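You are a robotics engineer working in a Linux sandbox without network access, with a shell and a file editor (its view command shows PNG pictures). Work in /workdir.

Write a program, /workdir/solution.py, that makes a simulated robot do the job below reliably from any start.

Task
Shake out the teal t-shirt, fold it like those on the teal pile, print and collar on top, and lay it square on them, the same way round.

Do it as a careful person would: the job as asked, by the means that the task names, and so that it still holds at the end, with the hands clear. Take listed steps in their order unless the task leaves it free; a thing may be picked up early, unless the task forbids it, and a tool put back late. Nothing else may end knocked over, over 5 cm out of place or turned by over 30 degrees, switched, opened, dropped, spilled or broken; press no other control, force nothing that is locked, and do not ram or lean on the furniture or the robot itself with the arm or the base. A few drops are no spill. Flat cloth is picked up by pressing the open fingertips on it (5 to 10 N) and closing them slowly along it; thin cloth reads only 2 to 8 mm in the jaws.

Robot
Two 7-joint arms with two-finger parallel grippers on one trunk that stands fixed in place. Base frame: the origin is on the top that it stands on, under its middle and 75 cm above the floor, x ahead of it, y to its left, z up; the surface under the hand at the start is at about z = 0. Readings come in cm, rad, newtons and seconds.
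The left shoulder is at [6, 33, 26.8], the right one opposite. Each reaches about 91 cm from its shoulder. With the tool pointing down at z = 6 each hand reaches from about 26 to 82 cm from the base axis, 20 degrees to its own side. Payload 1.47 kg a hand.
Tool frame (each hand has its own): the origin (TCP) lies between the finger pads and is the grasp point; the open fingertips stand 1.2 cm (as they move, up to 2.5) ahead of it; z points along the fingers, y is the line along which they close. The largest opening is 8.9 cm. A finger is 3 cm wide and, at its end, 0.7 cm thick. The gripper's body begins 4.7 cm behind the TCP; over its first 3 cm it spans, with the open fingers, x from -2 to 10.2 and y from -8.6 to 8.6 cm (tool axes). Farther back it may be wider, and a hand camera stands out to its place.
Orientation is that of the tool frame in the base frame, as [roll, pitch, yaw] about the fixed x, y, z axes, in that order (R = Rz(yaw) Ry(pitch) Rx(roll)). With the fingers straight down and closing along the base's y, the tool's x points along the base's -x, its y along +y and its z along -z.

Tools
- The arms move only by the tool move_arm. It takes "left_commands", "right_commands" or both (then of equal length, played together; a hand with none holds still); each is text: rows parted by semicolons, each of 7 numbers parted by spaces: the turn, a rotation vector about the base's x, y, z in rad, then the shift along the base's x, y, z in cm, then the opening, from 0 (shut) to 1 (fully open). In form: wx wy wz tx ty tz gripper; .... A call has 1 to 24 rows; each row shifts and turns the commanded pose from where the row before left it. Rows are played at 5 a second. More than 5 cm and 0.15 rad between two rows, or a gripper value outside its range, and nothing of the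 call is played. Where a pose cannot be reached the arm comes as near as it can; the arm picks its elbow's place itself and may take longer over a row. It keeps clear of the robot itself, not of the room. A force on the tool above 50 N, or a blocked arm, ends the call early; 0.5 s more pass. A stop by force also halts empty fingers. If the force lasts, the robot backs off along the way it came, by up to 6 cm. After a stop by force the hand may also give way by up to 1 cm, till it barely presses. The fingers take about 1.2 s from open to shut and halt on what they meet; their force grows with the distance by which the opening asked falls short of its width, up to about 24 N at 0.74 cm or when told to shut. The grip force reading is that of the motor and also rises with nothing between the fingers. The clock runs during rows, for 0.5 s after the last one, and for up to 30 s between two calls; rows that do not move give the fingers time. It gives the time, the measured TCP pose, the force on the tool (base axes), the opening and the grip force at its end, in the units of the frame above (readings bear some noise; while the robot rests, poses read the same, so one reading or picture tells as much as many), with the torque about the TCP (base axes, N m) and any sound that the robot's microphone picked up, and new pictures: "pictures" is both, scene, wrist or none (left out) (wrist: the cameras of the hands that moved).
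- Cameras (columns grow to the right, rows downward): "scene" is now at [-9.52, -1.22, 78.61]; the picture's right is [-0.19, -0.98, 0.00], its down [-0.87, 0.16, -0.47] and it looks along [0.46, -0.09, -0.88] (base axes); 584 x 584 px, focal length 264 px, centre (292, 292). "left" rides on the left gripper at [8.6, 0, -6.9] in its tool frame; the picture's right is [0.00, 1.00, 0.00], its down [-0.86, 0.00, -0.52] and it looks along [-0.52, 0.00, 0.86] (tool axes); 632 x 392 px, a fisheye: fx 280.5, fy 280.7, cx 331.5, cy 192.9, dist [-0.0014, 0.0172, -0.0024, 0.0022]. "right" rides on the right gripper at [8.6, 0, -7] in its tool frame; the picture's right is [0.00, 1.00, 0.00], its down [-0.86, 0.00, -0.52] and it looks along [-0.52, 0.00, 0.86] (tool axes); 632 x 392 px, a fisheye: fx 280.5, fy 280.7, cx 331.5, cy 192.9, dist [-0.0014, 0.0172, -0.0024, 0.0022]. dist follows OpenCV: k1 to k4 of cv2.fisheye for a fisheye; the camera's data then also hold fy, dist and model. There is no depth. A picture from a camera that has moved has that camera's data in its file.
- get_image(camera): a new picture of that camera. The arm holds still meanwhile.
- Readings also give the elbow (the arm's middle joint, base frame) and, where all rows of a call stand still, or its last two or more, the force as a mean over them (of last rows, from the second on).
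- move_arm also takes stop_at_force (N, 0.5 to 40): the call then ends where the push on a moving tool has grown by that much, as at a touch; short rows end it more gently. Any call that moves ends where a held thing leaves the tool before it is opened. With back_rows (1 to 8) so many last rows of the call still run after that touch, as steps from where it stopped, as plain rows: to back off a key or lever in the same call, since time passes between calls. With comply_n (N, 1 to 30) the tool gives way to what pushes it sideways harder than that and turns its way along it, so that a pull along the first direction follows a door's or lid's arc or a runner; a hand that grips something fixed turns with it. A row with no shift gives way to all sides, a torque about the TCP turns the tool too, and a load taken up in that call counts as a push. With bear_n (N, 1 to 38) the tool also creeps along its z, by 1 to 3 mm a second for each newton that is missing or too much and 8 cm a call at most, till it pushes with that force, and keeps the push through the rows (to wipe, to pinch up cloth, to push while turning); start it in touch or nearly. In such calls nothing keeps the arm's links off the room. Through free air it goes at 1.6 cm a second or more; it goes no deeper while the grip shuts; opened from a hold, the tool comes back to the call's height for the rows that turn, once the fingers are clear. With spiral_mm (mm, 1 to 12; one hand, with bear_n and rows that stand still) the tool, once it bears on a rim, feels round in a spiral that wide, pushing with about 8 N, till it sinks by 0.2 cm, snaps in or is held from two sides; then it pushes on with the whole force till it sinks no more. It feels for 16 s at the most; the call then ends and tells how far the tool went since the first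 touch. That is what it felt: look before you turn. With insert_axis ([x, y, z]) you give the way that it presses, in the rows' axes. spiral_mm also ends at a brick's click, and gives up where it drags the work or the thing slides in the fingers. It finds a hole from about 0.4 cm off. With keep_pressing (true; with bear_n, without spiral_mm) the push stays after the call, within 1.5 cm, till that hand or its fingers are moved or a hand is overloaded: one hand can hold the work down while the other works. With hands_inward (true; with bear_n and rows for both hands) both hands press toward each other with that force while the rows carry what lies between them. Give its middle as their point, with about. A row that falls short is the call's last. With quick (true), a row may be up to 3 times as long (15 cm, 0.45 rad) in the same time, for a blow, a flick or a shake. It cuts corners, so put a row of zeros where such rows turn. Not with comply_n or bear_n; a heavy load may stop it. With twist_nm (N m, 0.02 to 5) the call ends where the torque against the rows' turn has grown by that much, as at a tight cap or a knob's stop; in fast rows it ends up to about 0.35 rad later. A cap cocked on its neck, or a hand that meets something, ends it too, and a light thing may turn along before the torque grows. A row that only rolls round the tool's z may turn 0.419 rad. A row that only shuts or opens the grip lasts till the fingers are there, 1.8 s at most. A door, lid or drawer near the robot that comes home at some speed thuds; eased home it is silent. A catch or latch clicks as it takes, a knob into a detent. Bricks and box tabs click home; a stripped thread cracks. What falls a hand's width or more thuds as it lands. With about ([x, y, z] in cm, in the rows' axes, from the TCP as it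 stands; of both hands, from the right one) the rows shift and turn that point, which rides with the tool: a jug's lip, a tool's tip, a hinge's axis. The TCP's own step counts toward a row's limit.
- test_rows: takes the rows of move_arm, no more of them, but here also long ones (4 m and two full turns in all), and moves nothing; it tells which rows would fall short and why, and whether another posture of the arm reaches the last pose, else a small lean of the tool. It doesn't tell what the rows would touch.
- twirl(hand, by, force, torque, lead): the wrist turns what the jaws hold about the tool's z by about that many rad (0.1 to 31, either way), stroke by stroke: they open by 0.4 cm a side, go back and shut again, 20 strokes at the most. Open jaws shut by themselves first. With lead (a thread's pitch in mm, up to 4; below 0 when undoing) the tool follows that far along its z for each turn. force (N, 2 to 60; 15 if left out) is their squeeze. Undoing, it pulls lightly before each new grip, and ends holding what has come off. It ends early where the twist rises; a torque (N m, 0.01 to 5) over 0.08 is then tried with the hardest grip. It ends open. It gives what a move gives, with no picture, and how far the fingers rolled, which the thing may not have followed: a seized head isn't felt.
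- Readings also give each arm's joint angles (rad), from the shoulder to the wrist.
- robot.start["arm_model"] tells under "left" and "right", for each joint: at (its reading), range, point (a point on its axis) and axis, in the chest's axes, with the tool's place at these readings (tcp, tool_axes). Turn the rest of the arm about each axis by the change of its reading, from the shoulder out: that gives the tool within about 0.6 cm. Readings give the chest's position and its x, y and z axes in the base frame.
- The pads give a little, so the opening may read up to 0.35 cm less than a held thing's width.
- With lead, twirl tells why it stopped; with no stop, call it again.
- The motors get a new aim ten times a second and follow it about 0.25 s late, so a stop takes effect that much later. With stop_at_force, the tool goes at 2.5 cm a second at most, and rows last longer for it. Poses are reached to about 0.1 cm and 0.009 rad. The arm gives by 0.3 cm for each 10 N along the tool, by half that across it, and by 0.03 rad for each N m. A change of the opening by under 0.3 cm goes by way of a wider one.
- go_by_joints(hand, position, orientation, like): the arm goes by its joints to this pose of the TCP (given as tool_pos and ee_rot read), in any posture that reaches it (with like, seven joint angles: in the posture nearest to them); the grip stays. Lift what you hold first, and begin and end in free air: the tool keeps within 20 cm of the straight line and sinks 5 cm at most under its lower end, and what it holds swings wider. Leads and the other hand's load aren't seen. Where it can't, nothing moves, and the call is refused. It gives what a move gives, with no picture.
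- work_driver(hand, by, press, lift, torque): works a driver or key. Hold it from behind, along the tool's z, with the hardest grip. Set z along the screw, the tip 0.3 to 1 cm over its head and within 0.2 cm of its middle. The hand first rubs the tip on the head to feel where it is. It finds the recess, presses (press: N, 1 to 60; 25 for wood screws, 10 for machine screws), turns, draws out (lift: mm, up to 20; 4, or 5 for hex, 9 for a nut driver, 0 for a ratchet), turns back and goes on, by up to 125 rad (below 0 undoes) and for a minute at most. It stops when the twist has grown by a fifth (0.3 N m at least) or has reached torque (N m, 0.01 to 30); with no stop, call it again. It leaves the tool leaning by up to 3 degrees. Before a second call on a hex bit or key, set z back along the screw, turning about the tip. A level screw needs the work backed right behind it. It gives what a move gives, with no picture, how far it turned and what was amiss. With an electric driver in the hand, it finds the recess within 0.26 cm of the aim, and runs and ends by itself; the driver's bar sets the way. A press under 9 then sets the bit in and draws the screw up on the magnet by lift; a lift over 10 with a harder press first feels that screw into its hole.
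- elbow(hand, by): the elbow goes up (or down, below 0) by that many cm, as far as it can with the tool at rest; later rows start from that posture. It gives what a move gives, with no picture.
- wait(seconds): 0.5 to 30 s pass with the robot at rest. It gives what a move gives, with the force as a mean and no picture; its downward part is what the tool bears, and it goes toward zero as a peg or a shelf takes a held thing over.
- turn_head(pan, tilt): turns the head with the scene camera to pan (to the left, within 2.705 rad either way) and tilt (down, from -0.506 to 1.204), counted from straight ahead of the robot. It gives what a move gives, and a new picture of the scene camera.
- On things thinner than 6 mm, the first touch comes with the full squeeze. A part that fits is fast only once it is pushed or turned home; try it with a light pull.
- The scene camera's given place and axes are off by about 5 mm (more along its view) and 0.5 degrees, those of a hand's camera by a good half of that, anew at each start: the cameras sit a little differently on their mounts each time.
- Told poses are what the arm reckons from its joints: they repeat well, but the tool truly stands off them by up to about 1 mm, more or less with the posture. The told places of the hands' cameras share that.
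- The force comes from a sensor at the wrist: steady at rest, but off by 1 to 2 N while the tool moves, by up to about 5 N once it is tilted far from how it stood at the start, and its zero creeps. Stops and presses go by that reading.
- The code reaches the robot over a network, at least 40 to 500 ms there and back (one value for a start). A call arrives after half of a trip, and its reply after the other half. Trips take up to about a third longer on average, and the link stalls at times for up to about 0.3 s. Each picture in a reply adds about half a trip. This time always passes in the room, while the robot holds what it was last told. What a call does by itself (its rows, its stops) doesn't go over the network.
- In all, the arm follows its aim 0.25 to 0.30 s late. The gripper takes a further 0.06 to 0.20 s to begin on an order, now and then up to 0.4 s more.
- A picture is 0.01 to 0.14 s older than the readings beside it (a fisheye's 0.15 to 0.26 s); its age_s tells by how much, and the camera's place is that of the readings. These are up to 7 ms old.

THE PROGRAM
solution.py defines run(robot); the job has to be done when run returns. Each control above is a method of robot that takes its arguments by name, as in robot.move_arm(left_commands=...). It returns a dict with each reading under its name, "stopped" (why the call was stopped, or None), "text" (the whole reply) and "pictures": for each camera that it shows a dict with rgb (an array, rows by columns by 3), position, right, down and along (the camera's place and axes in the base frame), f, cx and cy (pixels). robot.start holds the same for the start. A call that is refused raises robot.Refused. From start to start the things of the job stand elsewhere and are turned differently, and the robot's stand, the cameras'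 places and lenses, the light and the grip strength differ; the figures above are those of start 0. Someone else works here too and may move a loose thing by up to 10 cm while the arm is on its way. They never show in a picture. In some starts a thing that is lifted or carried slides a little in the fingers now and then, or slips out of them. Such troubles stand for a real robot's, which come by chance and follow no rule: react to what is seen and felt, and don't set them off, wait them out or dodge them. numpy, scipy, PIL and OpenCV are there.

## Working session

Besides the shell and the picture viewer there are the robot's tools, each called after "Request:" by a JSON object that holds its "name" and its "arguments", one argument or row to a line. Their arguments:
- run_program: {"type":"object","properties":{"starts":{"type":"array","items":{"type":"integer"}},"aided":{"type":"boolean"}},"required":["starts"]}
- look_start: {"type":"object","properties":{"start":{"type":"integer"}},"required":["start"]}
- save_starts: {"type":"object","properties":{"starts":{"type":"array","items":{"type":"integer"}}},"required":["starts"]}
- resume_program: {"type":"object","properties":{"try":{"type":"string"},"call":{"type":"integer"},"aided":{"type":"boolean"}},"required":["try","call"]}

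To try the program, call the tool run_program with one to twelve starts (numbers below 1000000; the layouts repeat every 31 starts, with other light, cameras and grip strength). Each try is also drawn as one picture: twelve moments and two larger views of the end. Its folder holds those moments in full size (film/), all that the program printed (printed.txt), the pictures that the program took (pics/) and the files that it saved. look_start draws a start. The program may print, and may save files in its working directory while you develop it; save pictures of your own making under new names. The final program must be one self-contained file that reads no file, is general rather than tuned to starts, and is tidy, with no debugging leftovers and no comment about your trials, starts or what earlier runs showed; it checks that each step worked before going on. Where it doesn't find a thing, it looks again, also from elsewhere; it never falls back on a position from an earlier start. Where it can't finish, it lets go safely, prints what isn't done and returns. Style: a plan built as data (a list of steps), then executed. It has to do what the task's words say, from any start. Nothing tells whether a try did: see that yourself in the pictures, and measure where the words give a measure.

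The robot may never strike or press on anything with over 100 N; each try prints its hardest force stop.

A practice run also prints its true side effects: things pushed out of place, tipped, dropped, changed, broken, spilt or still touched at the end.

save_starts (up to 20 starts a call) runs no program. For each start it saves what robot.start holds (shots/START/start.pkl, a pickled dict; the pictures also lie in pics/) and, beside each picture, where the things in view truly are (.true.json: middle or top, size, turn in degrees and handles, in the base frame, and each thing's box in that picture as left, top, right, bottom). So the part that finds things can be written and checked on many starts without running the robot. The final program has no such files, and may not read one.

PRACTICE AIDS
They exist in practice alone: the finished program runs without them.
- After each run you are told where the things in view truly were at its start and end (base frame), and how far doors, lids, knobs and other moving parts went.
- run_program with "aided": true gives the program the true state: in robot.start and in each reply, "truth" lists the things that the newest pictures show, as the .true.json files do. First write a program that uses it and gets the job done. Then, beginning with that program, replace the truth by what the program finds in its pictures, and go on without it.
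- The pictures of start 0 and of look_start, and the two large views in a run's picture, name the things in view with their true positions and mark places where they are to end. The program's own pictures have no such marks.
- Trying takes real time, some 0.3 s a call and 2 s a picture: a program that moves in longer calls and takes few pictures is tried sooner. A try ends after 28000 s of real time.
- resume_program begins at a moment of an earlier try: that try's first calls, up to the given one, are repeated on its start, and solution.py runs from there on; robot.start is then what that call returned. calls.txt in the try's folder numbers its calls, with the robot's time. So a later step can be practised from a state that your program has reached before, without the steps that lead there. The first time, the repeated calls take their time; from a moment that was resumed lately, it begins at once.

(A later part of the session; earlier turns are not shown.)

View /workdir/view/v.jpg

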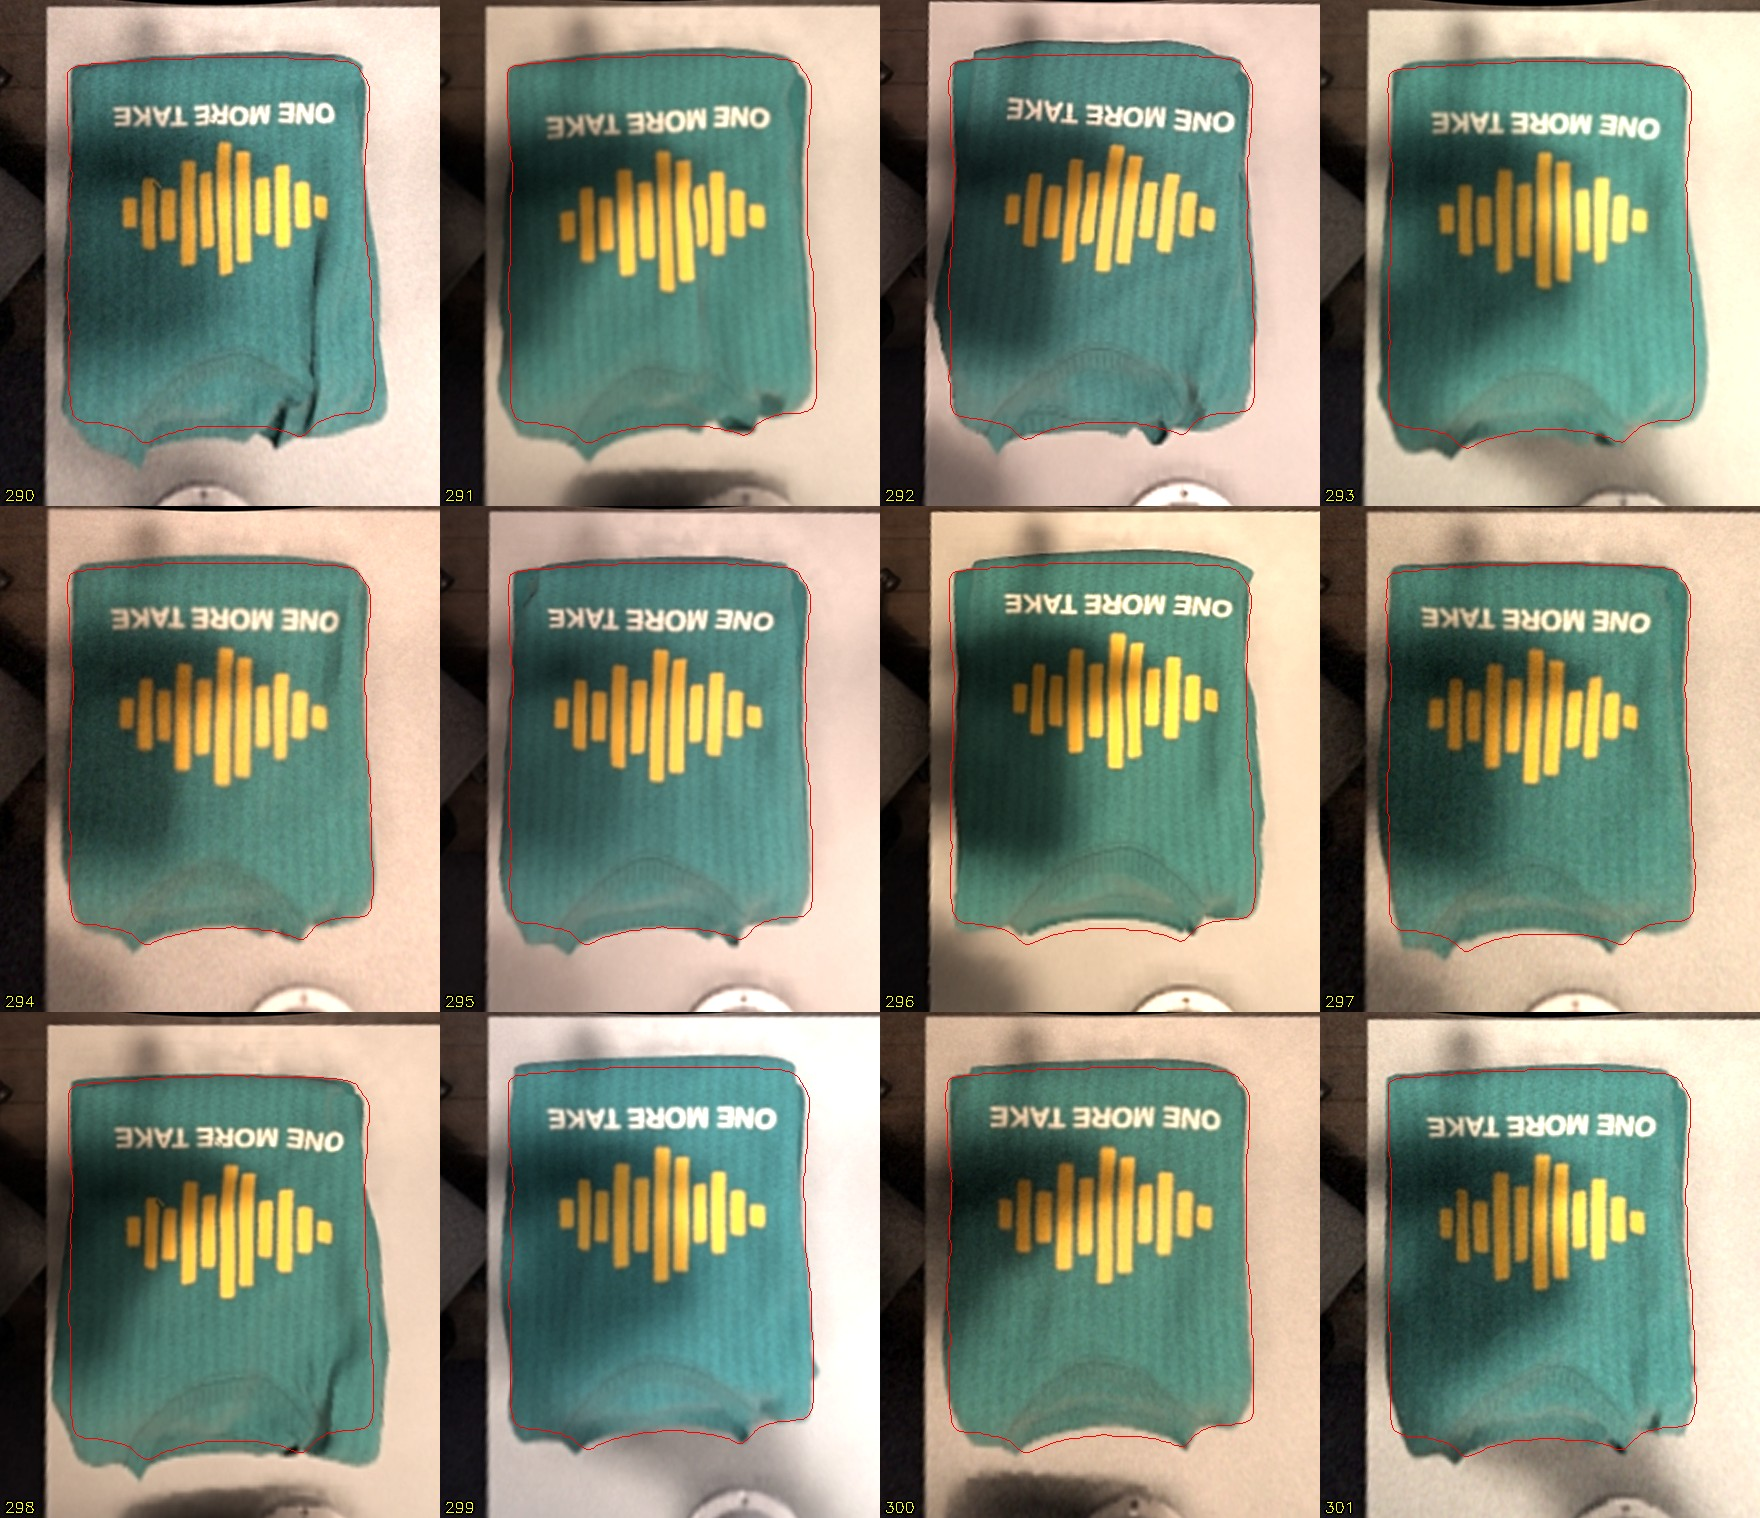

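View /workdir/runs/034_start298/film.png

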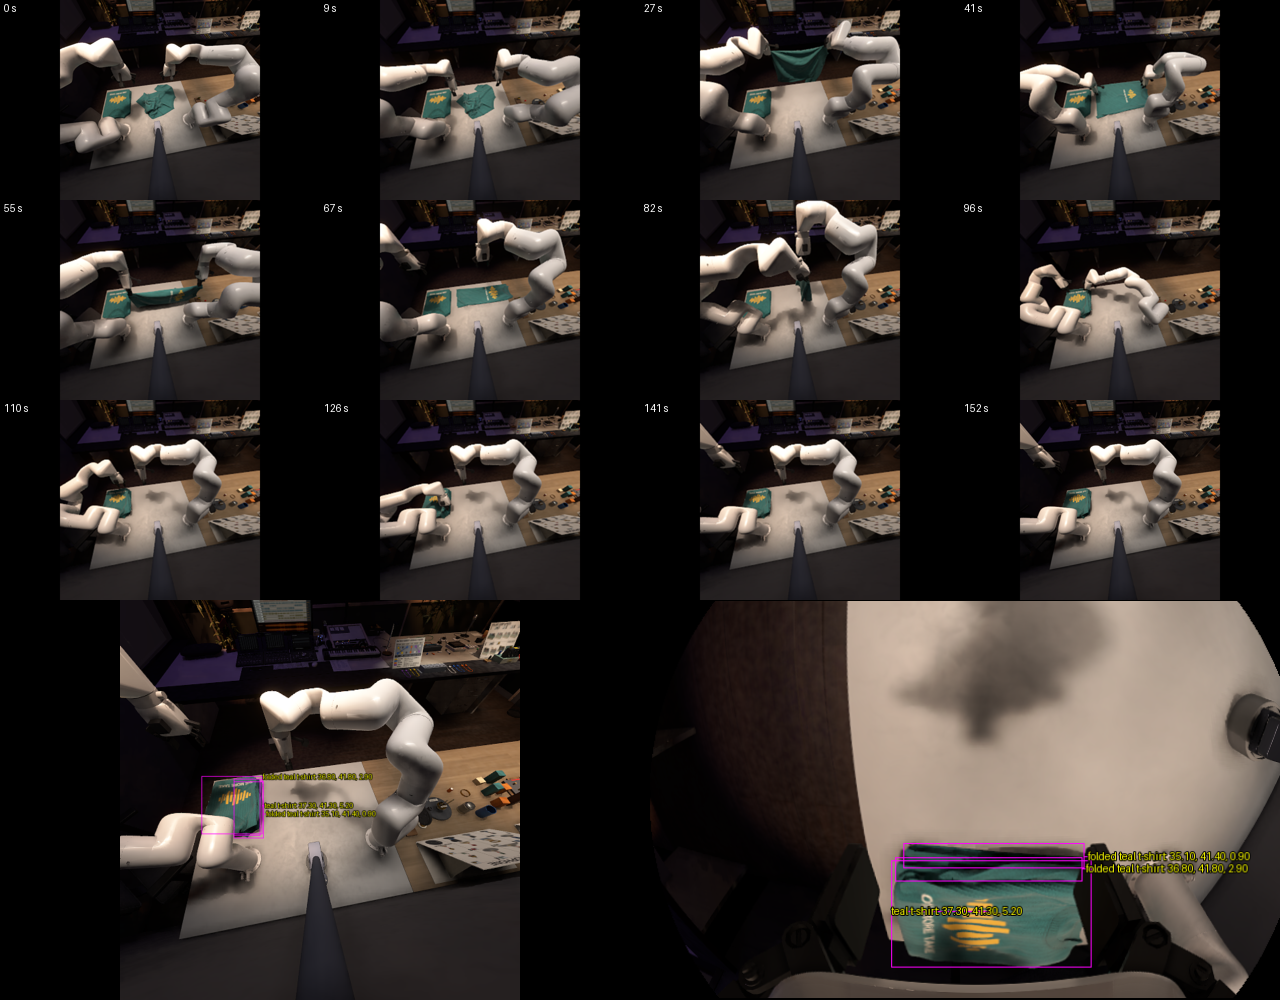

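View /workdir/runs/034_start290/film.png

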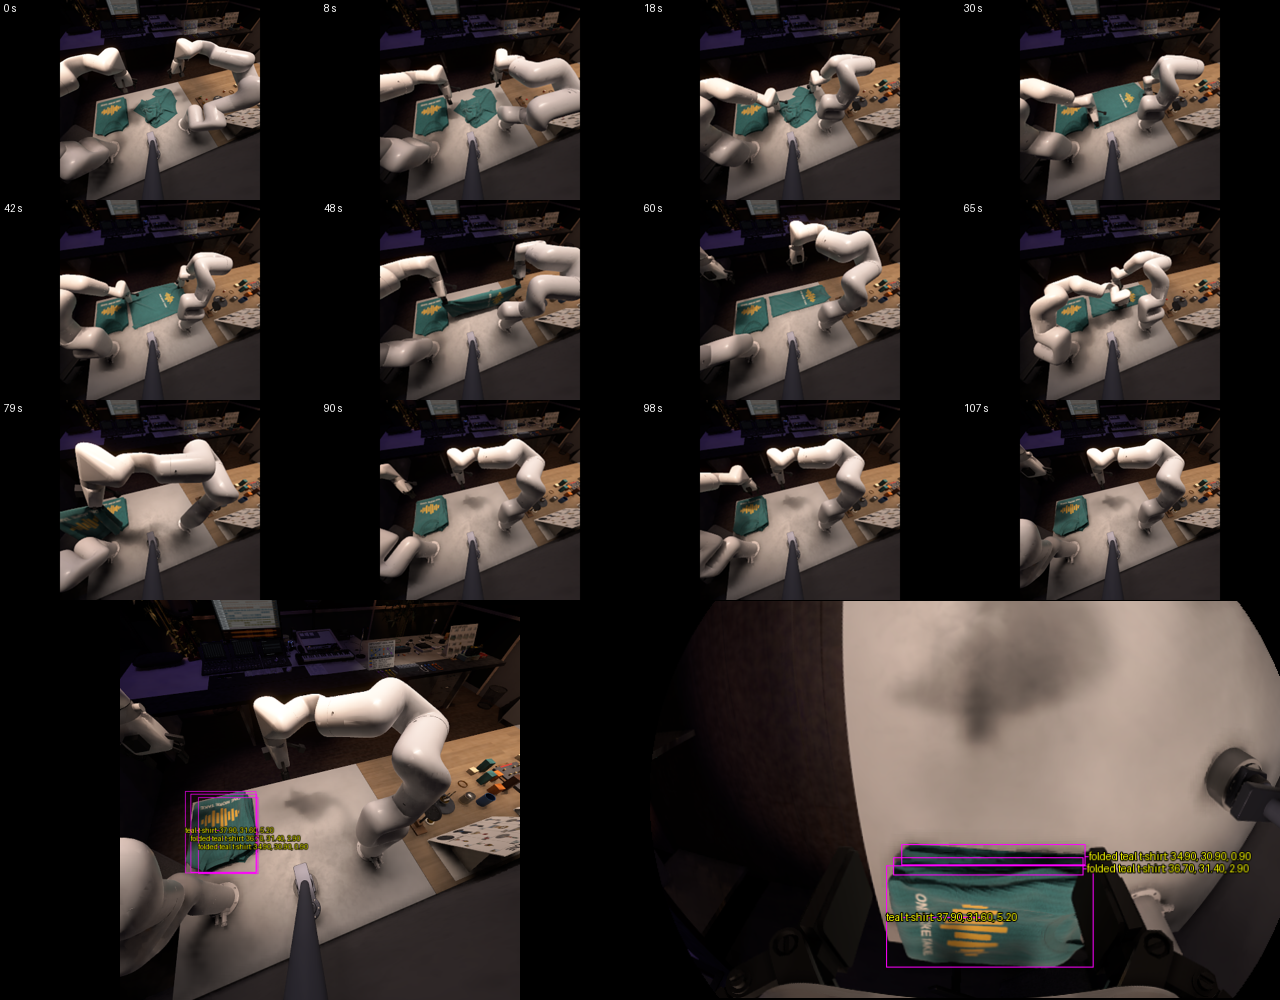

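```bash
cd /workdir; sed -n 1,480p solution.py
```

```text
"""Shake out the teal t-shirt, fold it and lay it on the teal pile.

The shirt is shaken out by one side and spread print up, then lifted by its far fold line and laid
down to and fro, which folds both sides under. The strip is lifted across its middle, which halves
it, and is laid on the pile collar first. Lengths are in cm, angles in degrees.
"""
import math
from contextlib import suppress
from itertools import cycle
from typing import Callable, NamedTuple

import cv2
import numpy as np
from scipy.ndimage import gaussian_filter1d
from scipy.spatial.transform import Rotation

HANDS = ("left", "right")
SIDE = {"left": 1, "right": -1}
SHOULDERS = {"left": np.array([6.0, 33.0]), "right": np.array([6.0, -33.0])}
TABLE_EDGE = 60


class Trouble(Exception):
    """A step did not work; the message tells what was seen or felt."""


# ---------------------------------------------------------------- plane geometry

def unit(v):
    return np.asarray(v, float) / np.linalg.norm(v)


def perp(v):
    return np.array([-v[1], v[0]])


def heading(v):
    return math.degrees(math.atan2(v[1], v[0]))


def way(angle):
    return np.array([math.cos(math.radians(angle)), math.sin(math.radians(angle))])


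def nearest_angle(angle, to, period=180):
    return to + (angle - to + period / 2) % period - period / 2


def distance(a, b):
    return np.linalg.norm(np.subtract(a, b), axis=-1)


def fit_line(points):
    """A point and the direction of the line through most of the points."""
    for _ in range(4):
        middle = points.mean(0)
        along = np.linalg.svd(points - middle, full_matrices=False)[2][0]
        miss = np.abs((points - middle) @ perp(along))
        points = points[miss <= max(0.25, 2 * np.median(miss))]
    return points.mean(0), along


# ---------------------------------------------------------------- pictures

MAP_FRONT, MAP_LEFT, MAP_SCALE = 66, 66, 6
MAP_SHAPE = (66 * MAP_SCALE, 156 * MAP_SCALE)
SPACING = 0.25      # between the points of an outline
CLOTH_Z = 0.4       # height at which the edge of cloth on the table is seen
TEAL = 0.06         # least excess of green over red in the cloth's colour


def to_table(cells):
    return np.array([MAP_FRONT, MAP_LEFT]) - (np.asarray(cells, float)[..., ::-1] + 0.5) / MAP_SCALE


def to_cells(points):
    return ((np.array([MAP_FRONT, MAP_LEFT]) - points) * MAP_SCALE - 0.5)[..., ::-1]


def project(picture, points):
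    offset = points - np.asarray(picture["position"])
    x, y, z = (offset @ np.asarray(picture[axis]) for axis in ("right", "down", "along"))
    if picture.get("model") == "fisheye":
        radius = np.hypot(x, y) + 1e-9
        angle = np.arctan2(radius, z)
        scale = angle * np.polyval([*picture["dist"][::-1], 1], angle ** 2) / radius
    else:
        scale = 1 / np.maximum(z, 1e-3)
    return (picture["cx"] + picture["f"] * x * scale,
            picture["cy"] + picture.get("fy", picture["f"]) * y * scale)


def top_view(picture, z):
    """The picture redrawn as a map of the level plane at height z."""
    cells = np.indices(MAP_SHAPE)[::-1].transpose(1, 2, 0)
    columns, rows = project(picture, np.dstack([to_table(cells), np.full(MAP_SHAPE, z)]))
    view = cv2.remap(picture["rgb"], columns.astype(np.float32), rows.astype(np.float32), cv2.INTER_CUBIC)
    return cv2.GaussianBlur(view.astype(np.float32), (0, 0), 0.8)


def excess(view, more, less):
    return (view[..., more] - view[..., less]) / (view[..., more] + view[..., less] + 12)


def square(size):
    return np.ones((round(size * MAP_SCALE) | 1,) * 2, np.uint8)


def closed(mask, gap):
    return cv2.morphologyEx(mask, cv2.MORPH_CLOSE, square(gap))


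def filled(polygon):
    return cv2.fillPoly(np.zeros(MAP_SHAPE, np.uint8), [np.round(to_cells(polygon)).astype(np.int32)], 1)


def teal_mask(view):
    return cv2.morphologyEx((excess(view, 1, 0) > TEAL).astype(np.uint8), cv2.MORPH_OPEN, square(0.5))


def outlines(mask, least_area=150):
    """Evenly spaced, anticlockwise outlines of the mask's patches, the largest first."""
    found = []
    contours = cv2.findContours(mask, cv2.RETR_EXTERNAL, cv2.CHAIN_APPROX_NONE)[0]
    for contour in sorted(contours, key=cv2.contourArea, reverse=True):
        if cv2.contourArea(contour) < least_area * MAP_SCALE ** 2:
            break
        points = gaussian_filter1d(to_table(contour[:, 0]), 1.2, axis=0, mode="wrap")
        if cv2.contourArea(points.astype(np.float32), oriented=True) < 0:
            points = points[::-1]
        points = np.vstack([points, points[:1]])
        run_length = np.r_[0, np.cumsum(distance(points[1:], points[:-1]))]
        even = np.arange(0, run_length[-1], SPACING)
        found.append(np.stack([np.interp(even, run_length, points[:, k]) for k in (0, 1)], 1))
    return found


def normals(outline):
    along = np.roll(outline, -6, 0) - np.roll(outline, 6, 0)
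    return np.stack([along[:, 1], -along[:, 0]], 1) / (np.linalg.norm(along, axis=1, keepdims=True) + 1e-9)


def sharp_turns(outline, span, least):
    """Indices where the outline, seen over span points to each side, has a peak of convex turning."""
    before, after = outline - np.roll(outline, span, 0), np.roll(outline, -span, 0) - outline
    turn = np.degrees(np.arctan2(before[:, 0] * after[:, 1] - before[:, 1] * after[:, 0], (before * after).sum(1)))
    peak = np.max([np.roll(turn, k) for k in range(2 - span, span - 1)], 0)
    return np.flatnonzero((turn > least) & (turn == peak))


def shows_print(picture, outline, z=CLOTH_Z):
    """Whether a large patch of the yellow print lies inside the outline."""
    view, hull = top_view(picture, z), cv2.convexHull(outline.astype(np.float32))[:, 0]
    inside = cv2.erode(filled(hull), square(3)) > 0
    cloth = np.median(view[inside & (excess(view, 1, 0) > TEAL)], axis=0)
    yellow = inside & (view[..., 0] > 1.6 * cloth[0]) & (view[..., 1] > cloth[1]) & (excess(view, 1, 2) > 0.2)
    return bool(outlines(cv2.dilate(yellow.astype(np.uint8), square(1.1)), 25))


# ---------------------------------------------------------------- the pile

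FOLDED_WIDTH, FOLDED_LENGTH, PILE_TOP = 26.6, 34.4, 3.9


class Pile(NamedTuple):
    fold: np.ndarray    # middle of the edge opposite the collar
    along: np.ndarray   # direction from the collar to that edge

    @property
    def middle(self):
        return self.fold - self.along * FOLDED_LENGTH / 2

    def spot(self, before_fold, aside):
        return self.fold - self.along * before_fold + perp(self.along) * aside

    def corners(self, margin=0.0):
        along, across = self.along * (FOLDED_LENGTH / 2 + margin), perp(self.along) * (FOLDED_WIDTH / 2 + margin)
        return self.middle + np.array([along + across, across - along, -along - across, along - across])

    def hides(self, picture):
        """The part of the table's map that the pile covers in this picture."""
        camera, corners = np.asarray(picture["position"]), self.corners(2.0)
        top = camera[:2] + (corners - camera[:2]) * camera[2] / (camera[2] - PILE_TOP)
        return filled(cv2.convexHull(np.vstack([corners, top]).astype(np.float32))[:, 0])


def spot_pile(picture):
    """Where the pile roughly is: a teal rectangle of a folded shirt's size with the print on it."""
    view = top_view(picture, PILE_TOP)
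    teal = teal_mask(view)
    yellow = closed(teal, 10) & (1 - teal) & (excess(view, 1, 2) > 0.2)
    cloth = closed(teal | yellow, 4)

    def mean(layer, width, length):
        size = round(width * MAP_SCALE), round(length * MAP_SCALE)
        return cv2.blur(layer.astype(np.float32), size, borderType=cv2.BORDER_CONSTANT)

    inside, with_rim = mean(cloth, FOLDED_WIDTH, FOLDED_LENGTH), mean(cloth, FOLDED_WIDTH + 8, FOLDED_LENGTH + 8)
    printed = mean(yellow, FOLDED_WIDTH, FOLDED_LENGTH)
    cell = np.unravel_index(np.argmax(2 * inside - 1.4 * with_rim + 3 * printed), MAP_SHAPE)
    if inside[cell] < 0.75 or printed[cell] < 0.03:
        raise Trouble("no teal pile in view")
    return Pile(to_table(cell[::-1]) + (FOLDED_LENGTH / 2, 0), np.array([1.0, 0.0]))


def measure_pile(picture):
    """The pile's exact place and turn, from a picture taken above it."""
    rough = spot_pile(picture)
    edge = np.vstack(outlines(teal_mask(top_view(picture, PILE_TOP)) & filled(rough.corners(5.0)), 50))
    facing, (s, t) = normals(edge), (edge - rough.fold).T
    front = edge[(facing[:, 0] > 0.9) & (np.abs(s) < 4) & (np.abs(t) < FOLDED_WIDTH / 2 - 2)]
    if len(front) * SPACING < 12:
        raise Trouble("the pile's folded edge does not show")
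    point, across = fit_line(front)
    directions, middles = [-perp(across * np.sign(across[1]))], []
    for side in (-1, 1):
        flank = edge[(side * facing[:, 1] > 0.9) & (np.abs(s + 14) < 11) & (np.abs(side * t - FOLDED_WIDTH / 2) < 4)]
        if len(flank) * SPACING > 10:
            on_flank, along = fit_line(flank)
            directions.append(along * np.sign(along[0]))
            middles.append(on_flank - side * perp(directions[-1]) * FOLDED_WIDTH / 2)
    if not middles:
        raise Trouble("the pile's sides do not show")
    middle, along = np.mean(middles, 0), unit(np.sum(directions, 0))
    return Pile(middle + along * ((point - middle) @ along), along)


# ---------------------------------------------------------------- the shirt

NECK_WIDTH, NECK_DIP, SEAM_SLOPE, SLEEVE_LENGTH, SHIRT_LENGTH = 14.8, 1.7, 22, 20, 68


class Neck(NamedTuple):
    outline: np.ndarray
    tips: dict          # index of a collar tip in the outline, by the way (-1, 1) in which its seam runs on

    @property
    def middle(self):
        return self.outline[list(self.tips.values())].mean(0)

    def shoulder(self, side, along):
        """The point so far along a shoulder seam, and the direction that leads into the cloth."""
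        def seam(length):
            return self.outline[(self.tips[side] + side * round(length / SPACING)) % len(self.outline)]
        return seam(along), side * perp(unit(seam(along + 1) - seam(max(along - 5, 1))))


def shirt_outline(picture, pile):
    mask = teal_mask(top_view(picture, CLOTH_Z)) & (1 - pile.hides(picture))
    mask[:round((MAP_FRONT - TABLE_EDGE - 1.5) * MAP_SCALE)] = 0
    found = outlines(mask, 80)
    if not found:
        raise Trouble("no teal t-shirt in view")
    return found[0]


def find_neck(outline):
    """The shallow hollow at the shirt's right end, between two tips from which the shoulder seams slope away."""
    count, found = len(outline), []
    tips = [tip for tip in sharp_turns(outline, 8, 22) if outline[tip, 1] < outline[:, 1].min() + 15]
    for first, second in ((i, j) for i in tips for j in tips if 11 <= (j - i) % count * SPACING <= 19.5):
        hollow = outline[(first + np.arange((second - first) % count + 1)) % count] - outline[first]
        width, across = np.linalg.norm(hollow[-1]), unit(hollow[-1])
        wanted = NECK_DIP * (1 - np.abs(2 * hollow @ across / width - 1) ** 2.5)
        misfit = ((width - NECK_WIDTH) / 1.5) ** 2 + np.mean((hollow @ perp(across) - wanted) ** 2) / 0.25
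        for tip, side in ((first, -1), (second, 1)):
            seam = outline[(tip + side * np.arange(4, 28)) % count] - outline[tip]
            slope = np.degrees(np.arctan2(seam @ perp(across), side * seam @ across))
            misfit += min(np.mean((slope - SEAM_SLOPE) ** 2) / 15 ** 2, 4)
        found.append((misfit, first, second))
    if not found or min(found)[0] > 10:
        raise Trouble("the collar does not show")
    return Neck(outline, {-1: min(found)[1], 1: min(found)[2]})


def square_corners(outline):
    """Right-angled corners with straight sides, each with the direction that leads into the cloth."""
    found = []
    for index in sharp_turns(outline, 10, 45):
        sides, bend = [], 0
        for side in (-1, 1):
            points = outline[(index + side * np.arange(4, 28)) % len(outline)]
            middle, along = fit_line(points)
            sides.append(along * np.sign(along @ (middle - outline[index])))
            bend = max(bend, np.abs((points - middle) @ perp(along)).max())
        if abs(sides[0] @ sides[1]) < 0.3 and bend < 0.6:
            found.append((outline[index], unit(sides[0] + sides[1])))
    return found


def find_hem(outline, neck):
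    """The far end of the straight edge well to the left of the collar, and its direction away from the robot."""
    edge = outline[(normals(outline)[:, 1] > 0.9) & (outline[:, 1] > neck.middle[1] + SHIRT_LENGTH - 10)]
    if len(edge) * SPACING < 20:
        raise Trouble("the hem does not lie straight")
    point, across = fit_line(edge)
    across = across * np.sign(across[0])
    beside_hem = outline[np.abs((outline - point) @ perp(across)) < 6]
    return point + across * np.percentile((beside_hem - point) @ across, 95), across


def find_hem_corner(outline, neck):
    """The hem's far corner, or where the hem leaves the table, and the direction that leads into the cloth."""
    corners = [corner for corner in square_corners(outline) if distance(corner[0], neck.middle) > 40]
    if outline[outline[:, 1] > neck.middle[1] + SHIRT_LENGTH - 10, 0].max(initial=0) > TABLE_EDGE - 1:
        end, across = find_hem(outline, neck)
        corners.append((end, -unit(across + perp(across))))
    if not corners:
        raise Trouble("no corner of the hem shows")
    return max(corners, key=lambda corner: corner[0].sum())


def on_edge(outline, index):
    """A point of the outline, and the direction that leads from there into the cloth."""
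    return outline[index], -unit(np.take(normals(outline), index + np.arange(-16, 17), axis=0, mode="wrap").sum(0))


def find_end(outline, outward):
    return on_edge(outline, np.argmax(outline @ outward))


def find_shoulder(outline):
    """The edge a sleeve's length to the right of the tip of the sleeve that lies farthest away."""
    return on_edge(outline, np.argmax(outline @ (1, 0.3)) - round(SLEEVE_LENGTH / SPACING))


def still_there(picture, outline, spot):
    """Whether the stretch of the outline near the spot is the edge of flat or raised cloth in this picture, too."""
    near = np.argsort(distance(outline, spot))[:round(16 / SPACING)]
    cells = [np.round(to_cells(outline[near] + side * 1.3 * normals(outline)[near])).astype(int) for side in (-1, 1)]
    for z in (CLOTH_Z, 1.5, 2.6):
        view = top_view(picture, z)
        inner, outer = (view[tuple(np.clip(c[:, ::-1], 0, np.subtract(MAP_SHAPE, 1)).T)] for c in cells)
        cloth_outside = excess(outer, 1, 0) > TEAL
        table_inside = (excess(inner, 1, 0) < TEAL / 2) & (inner.sum(1) > 0.6 * np.percentile(outer.sum(1), 80))
        if np.mean(cloth_outside | table_inside) < 0.35:
            return True
    return False


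class Strip(NamedTuple):
    """The shirt with both sides folded under."""
    outline: np.ndarray
    collar: np.ndarray      # between the collar's tips
    along: np.ndarray       # from the collar to the hem
    length: float

    def edges(self, station):
        """The points of the far and of the near edge so far below the collar."""
        s, t = (self.outline - self.collar) @ self.along, (self.outline - self.collar) @ perp(self.along)
        level, base = t[np.abs(s - station) < 1.5], self.collar + self.along * station
        if not (level < 0).any() or not (level > 0).any():
            raise Trouble("the shirt is not one straight strip")
        return tuple(base + perp(self.along) * np.median(level[side * level > 0]) for side in (-1, 1))


def find_strip(outline):
    middle, along = outline.mean(0), np.linalg.svd(outline - outline.mean(0), full_matrices=False)[2][0]
    along = along * np.sign(along[1])
    if np.ptp(outline @ along) < SHIRT_LENGTH - 15:
        raise Trouble("the shirt does not lie at its full length")
    for _ in range(2):
        s, t = (outline - middle) @ along, (outline - middle) @ perp(along)
        stations = np.arange(s.min() + 8, s.max() - 4, 2.0)
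        centres = [(level.min() + level.max()) / 2 for level in (t[np.abs(s - station) < 1] for station in stations)]
        slope, offset = np.polyfit(stations, centres, 1)
        middle, along = middle + perp(along) * offset, unit(along + perp(along) * slope)
    s, t = (outline - middle) @ along, (outline - middle) @ perp(along)
    collar = np.mean([outline[side * t > 3][np.argmin(s[side * t > 3])] for side in (-1, 1)], 0)
    hem = np.median(s[s > s.max() - 3])
    return Strip(outline, collar, along, hem - (collar - middle) @ along)


# ---------------------------------------------------------------- the arms

FINGERS_DOWN = Rotation.from_matrix([[-1, 0, 0], [0, 1, 0], [0, 0, -1]])
FINGERTIP = 2.5                     # how far the shut fingertips stand ahead of the TCP
ONE_LAYER, TWO_LAYERS = 0.12, 0.52  # least openings that the jaws read on a pinch of so much cloth


class Pose(NamedTuple):
    """An aim for a hand: its TCP, its yaw, how far the fingers lean toward x and y, and the opening."""
    x: float
    y: float
    z: float
    yaw: float = 90.0
    lean_x: float = 0.0
    lean_y: float = 0.0
    grip: float = 0.0

    @property
    def place(self):
        return np.array(self[:3])

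    @property
    def turn(self):
        lean = Rotation.from_rotvec(np.radians([self.lean_y, -self.lean_x, 0]))
        return lean * Rotation.from_euler("z", self.yaw, degrees=True) * FINGERS_DOWN

    def but(self, **changes):
        return self._replace(**changes)

    def shifted(self, x=0.0, y=0.0, z=0.0):
        return self._replace(x=self.x + x, y=self.y + y, z=self.z + z)

    def by_fingertips(self):
        """The aim that puts the fingertips where this one puts the TCP."""
        return self.shifted(*self.turn.apply([0, 0, -FINGERTIP]))


def bearing(hand, pose):
    return heading(pose.place[:2] - SHOULDERS[hand])


class Arms:
    def __init__(self, robot):
        self.robot, self.reading, self.carriers, self.blocked = robot, robot.start, set(), False
        self.aim = {hand: Pose(*self.place(hand), heading(self.turn(hand).apply([-1, 0, 0])), grip=1.0)
                    for hand in HANDS}

    def place(self, hand):
        return np.array(self.reading[hand + "_tool_pos"], float)

    def turn(self, hand):
        return Rotation.from_euler("xyz", self.reading[hand + "_ee_rot"])

    def load(self, hands):
        return max(np.linalg.norm(self.reading[hand + "_force"]) for hand in hands)

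    def look(self, camera):
        return self.robot.get_image(camera=camera)["pictures"][camera]

    def carrier_first(self):
        return HANDS[::-1] if "right" in self.carriers else HANDS

    def check_hold(self):
        """Notes which hands have lost the cloth that they should carry."""
        empty = {hand for hand in self.carriers if self.reading[hand + "_width"] < ONE_LAYER}
        self.carriers -= empty
        if empty:
            raise Trouble(f"the cloth has slipped out of the {' and the '.join(sorted(empty))} hand")

    def rows(self, hand, path):
        """The rows that lead from where the hand is along the path."""
        places = [self.place(hand), *(pose.place for pose in path)]
        turns = [self.turn(hand), *(pose.turn for pose in path)]
        return [np.r_[(turns[k + 1] * turns[k].inv()).as_rotvec(), places[k + 1] - places[k], pose.grip]
                for k, pose in enumerate(path)]

    def send(self, paths, **options):
        rows = {hand: self.rows(hand, path) for hand, path in paths.items()}
        limit = 3 if options.get("quick") else 1
        parts = math.ceil(max(max(np.linalg.norm(r[0][:3]) / 0.147, np.linalg.norm(r[0][3:6]) / 4.9) / limit
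                              for r in rows.values()) + 1e-9)
        for hand, (first, *rest) in rows.items():
            steps = [np.r_[first[:6] / parts, first[6]]] * parts + rest
            options[hand + "_commands"] = "; ".join(" ".join(f"{v:.4f}" for v in row) for row in steps)
        self.reading = self.robot.move_arm(**options)
        for hand, path in paths.items():
            self.aim[hand] = min(path, key=lambda pose: distance(pose.place, self.place(hand))) \
                if self.reading["stopped"] else path[-1]

    def play(self, paths, **options):
        """Follows equally long paths, and goes on once after a stop that left no load on the hands."""
        resumed = False
        while count := len(next(iter(paths.values()))):
            size = math.ceil(count / math.ceil(count / 22))
            self.send({hand: path[:size] for hand, path in paths.items()}, **options)
            self.check_hold()
            if stop := self.reading["stopped"]:
                self.blocked = "blocked" in stop
                if resumed or self.blocked or self.load(paths) > 12:
                    raise Trouble(stop)
                resumed, size = True, min(path.index(self.aim[hand]) for hand, path in paths.items())
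            elif short := [hand for hand in paths if distance(self.place(hand), self.aim[hand].place) > 3]:
                self.aim.update({hand: Pose(*self.place(hand), *self.aim[hand][3:]) for hand in short})
                raise Trouble(f"the {short[0]} hand fell short of its aim")
            paths = {hand: path[size:] for hand, path in paths.items()}

    def go(self, *waypoints, step=4.5):
```

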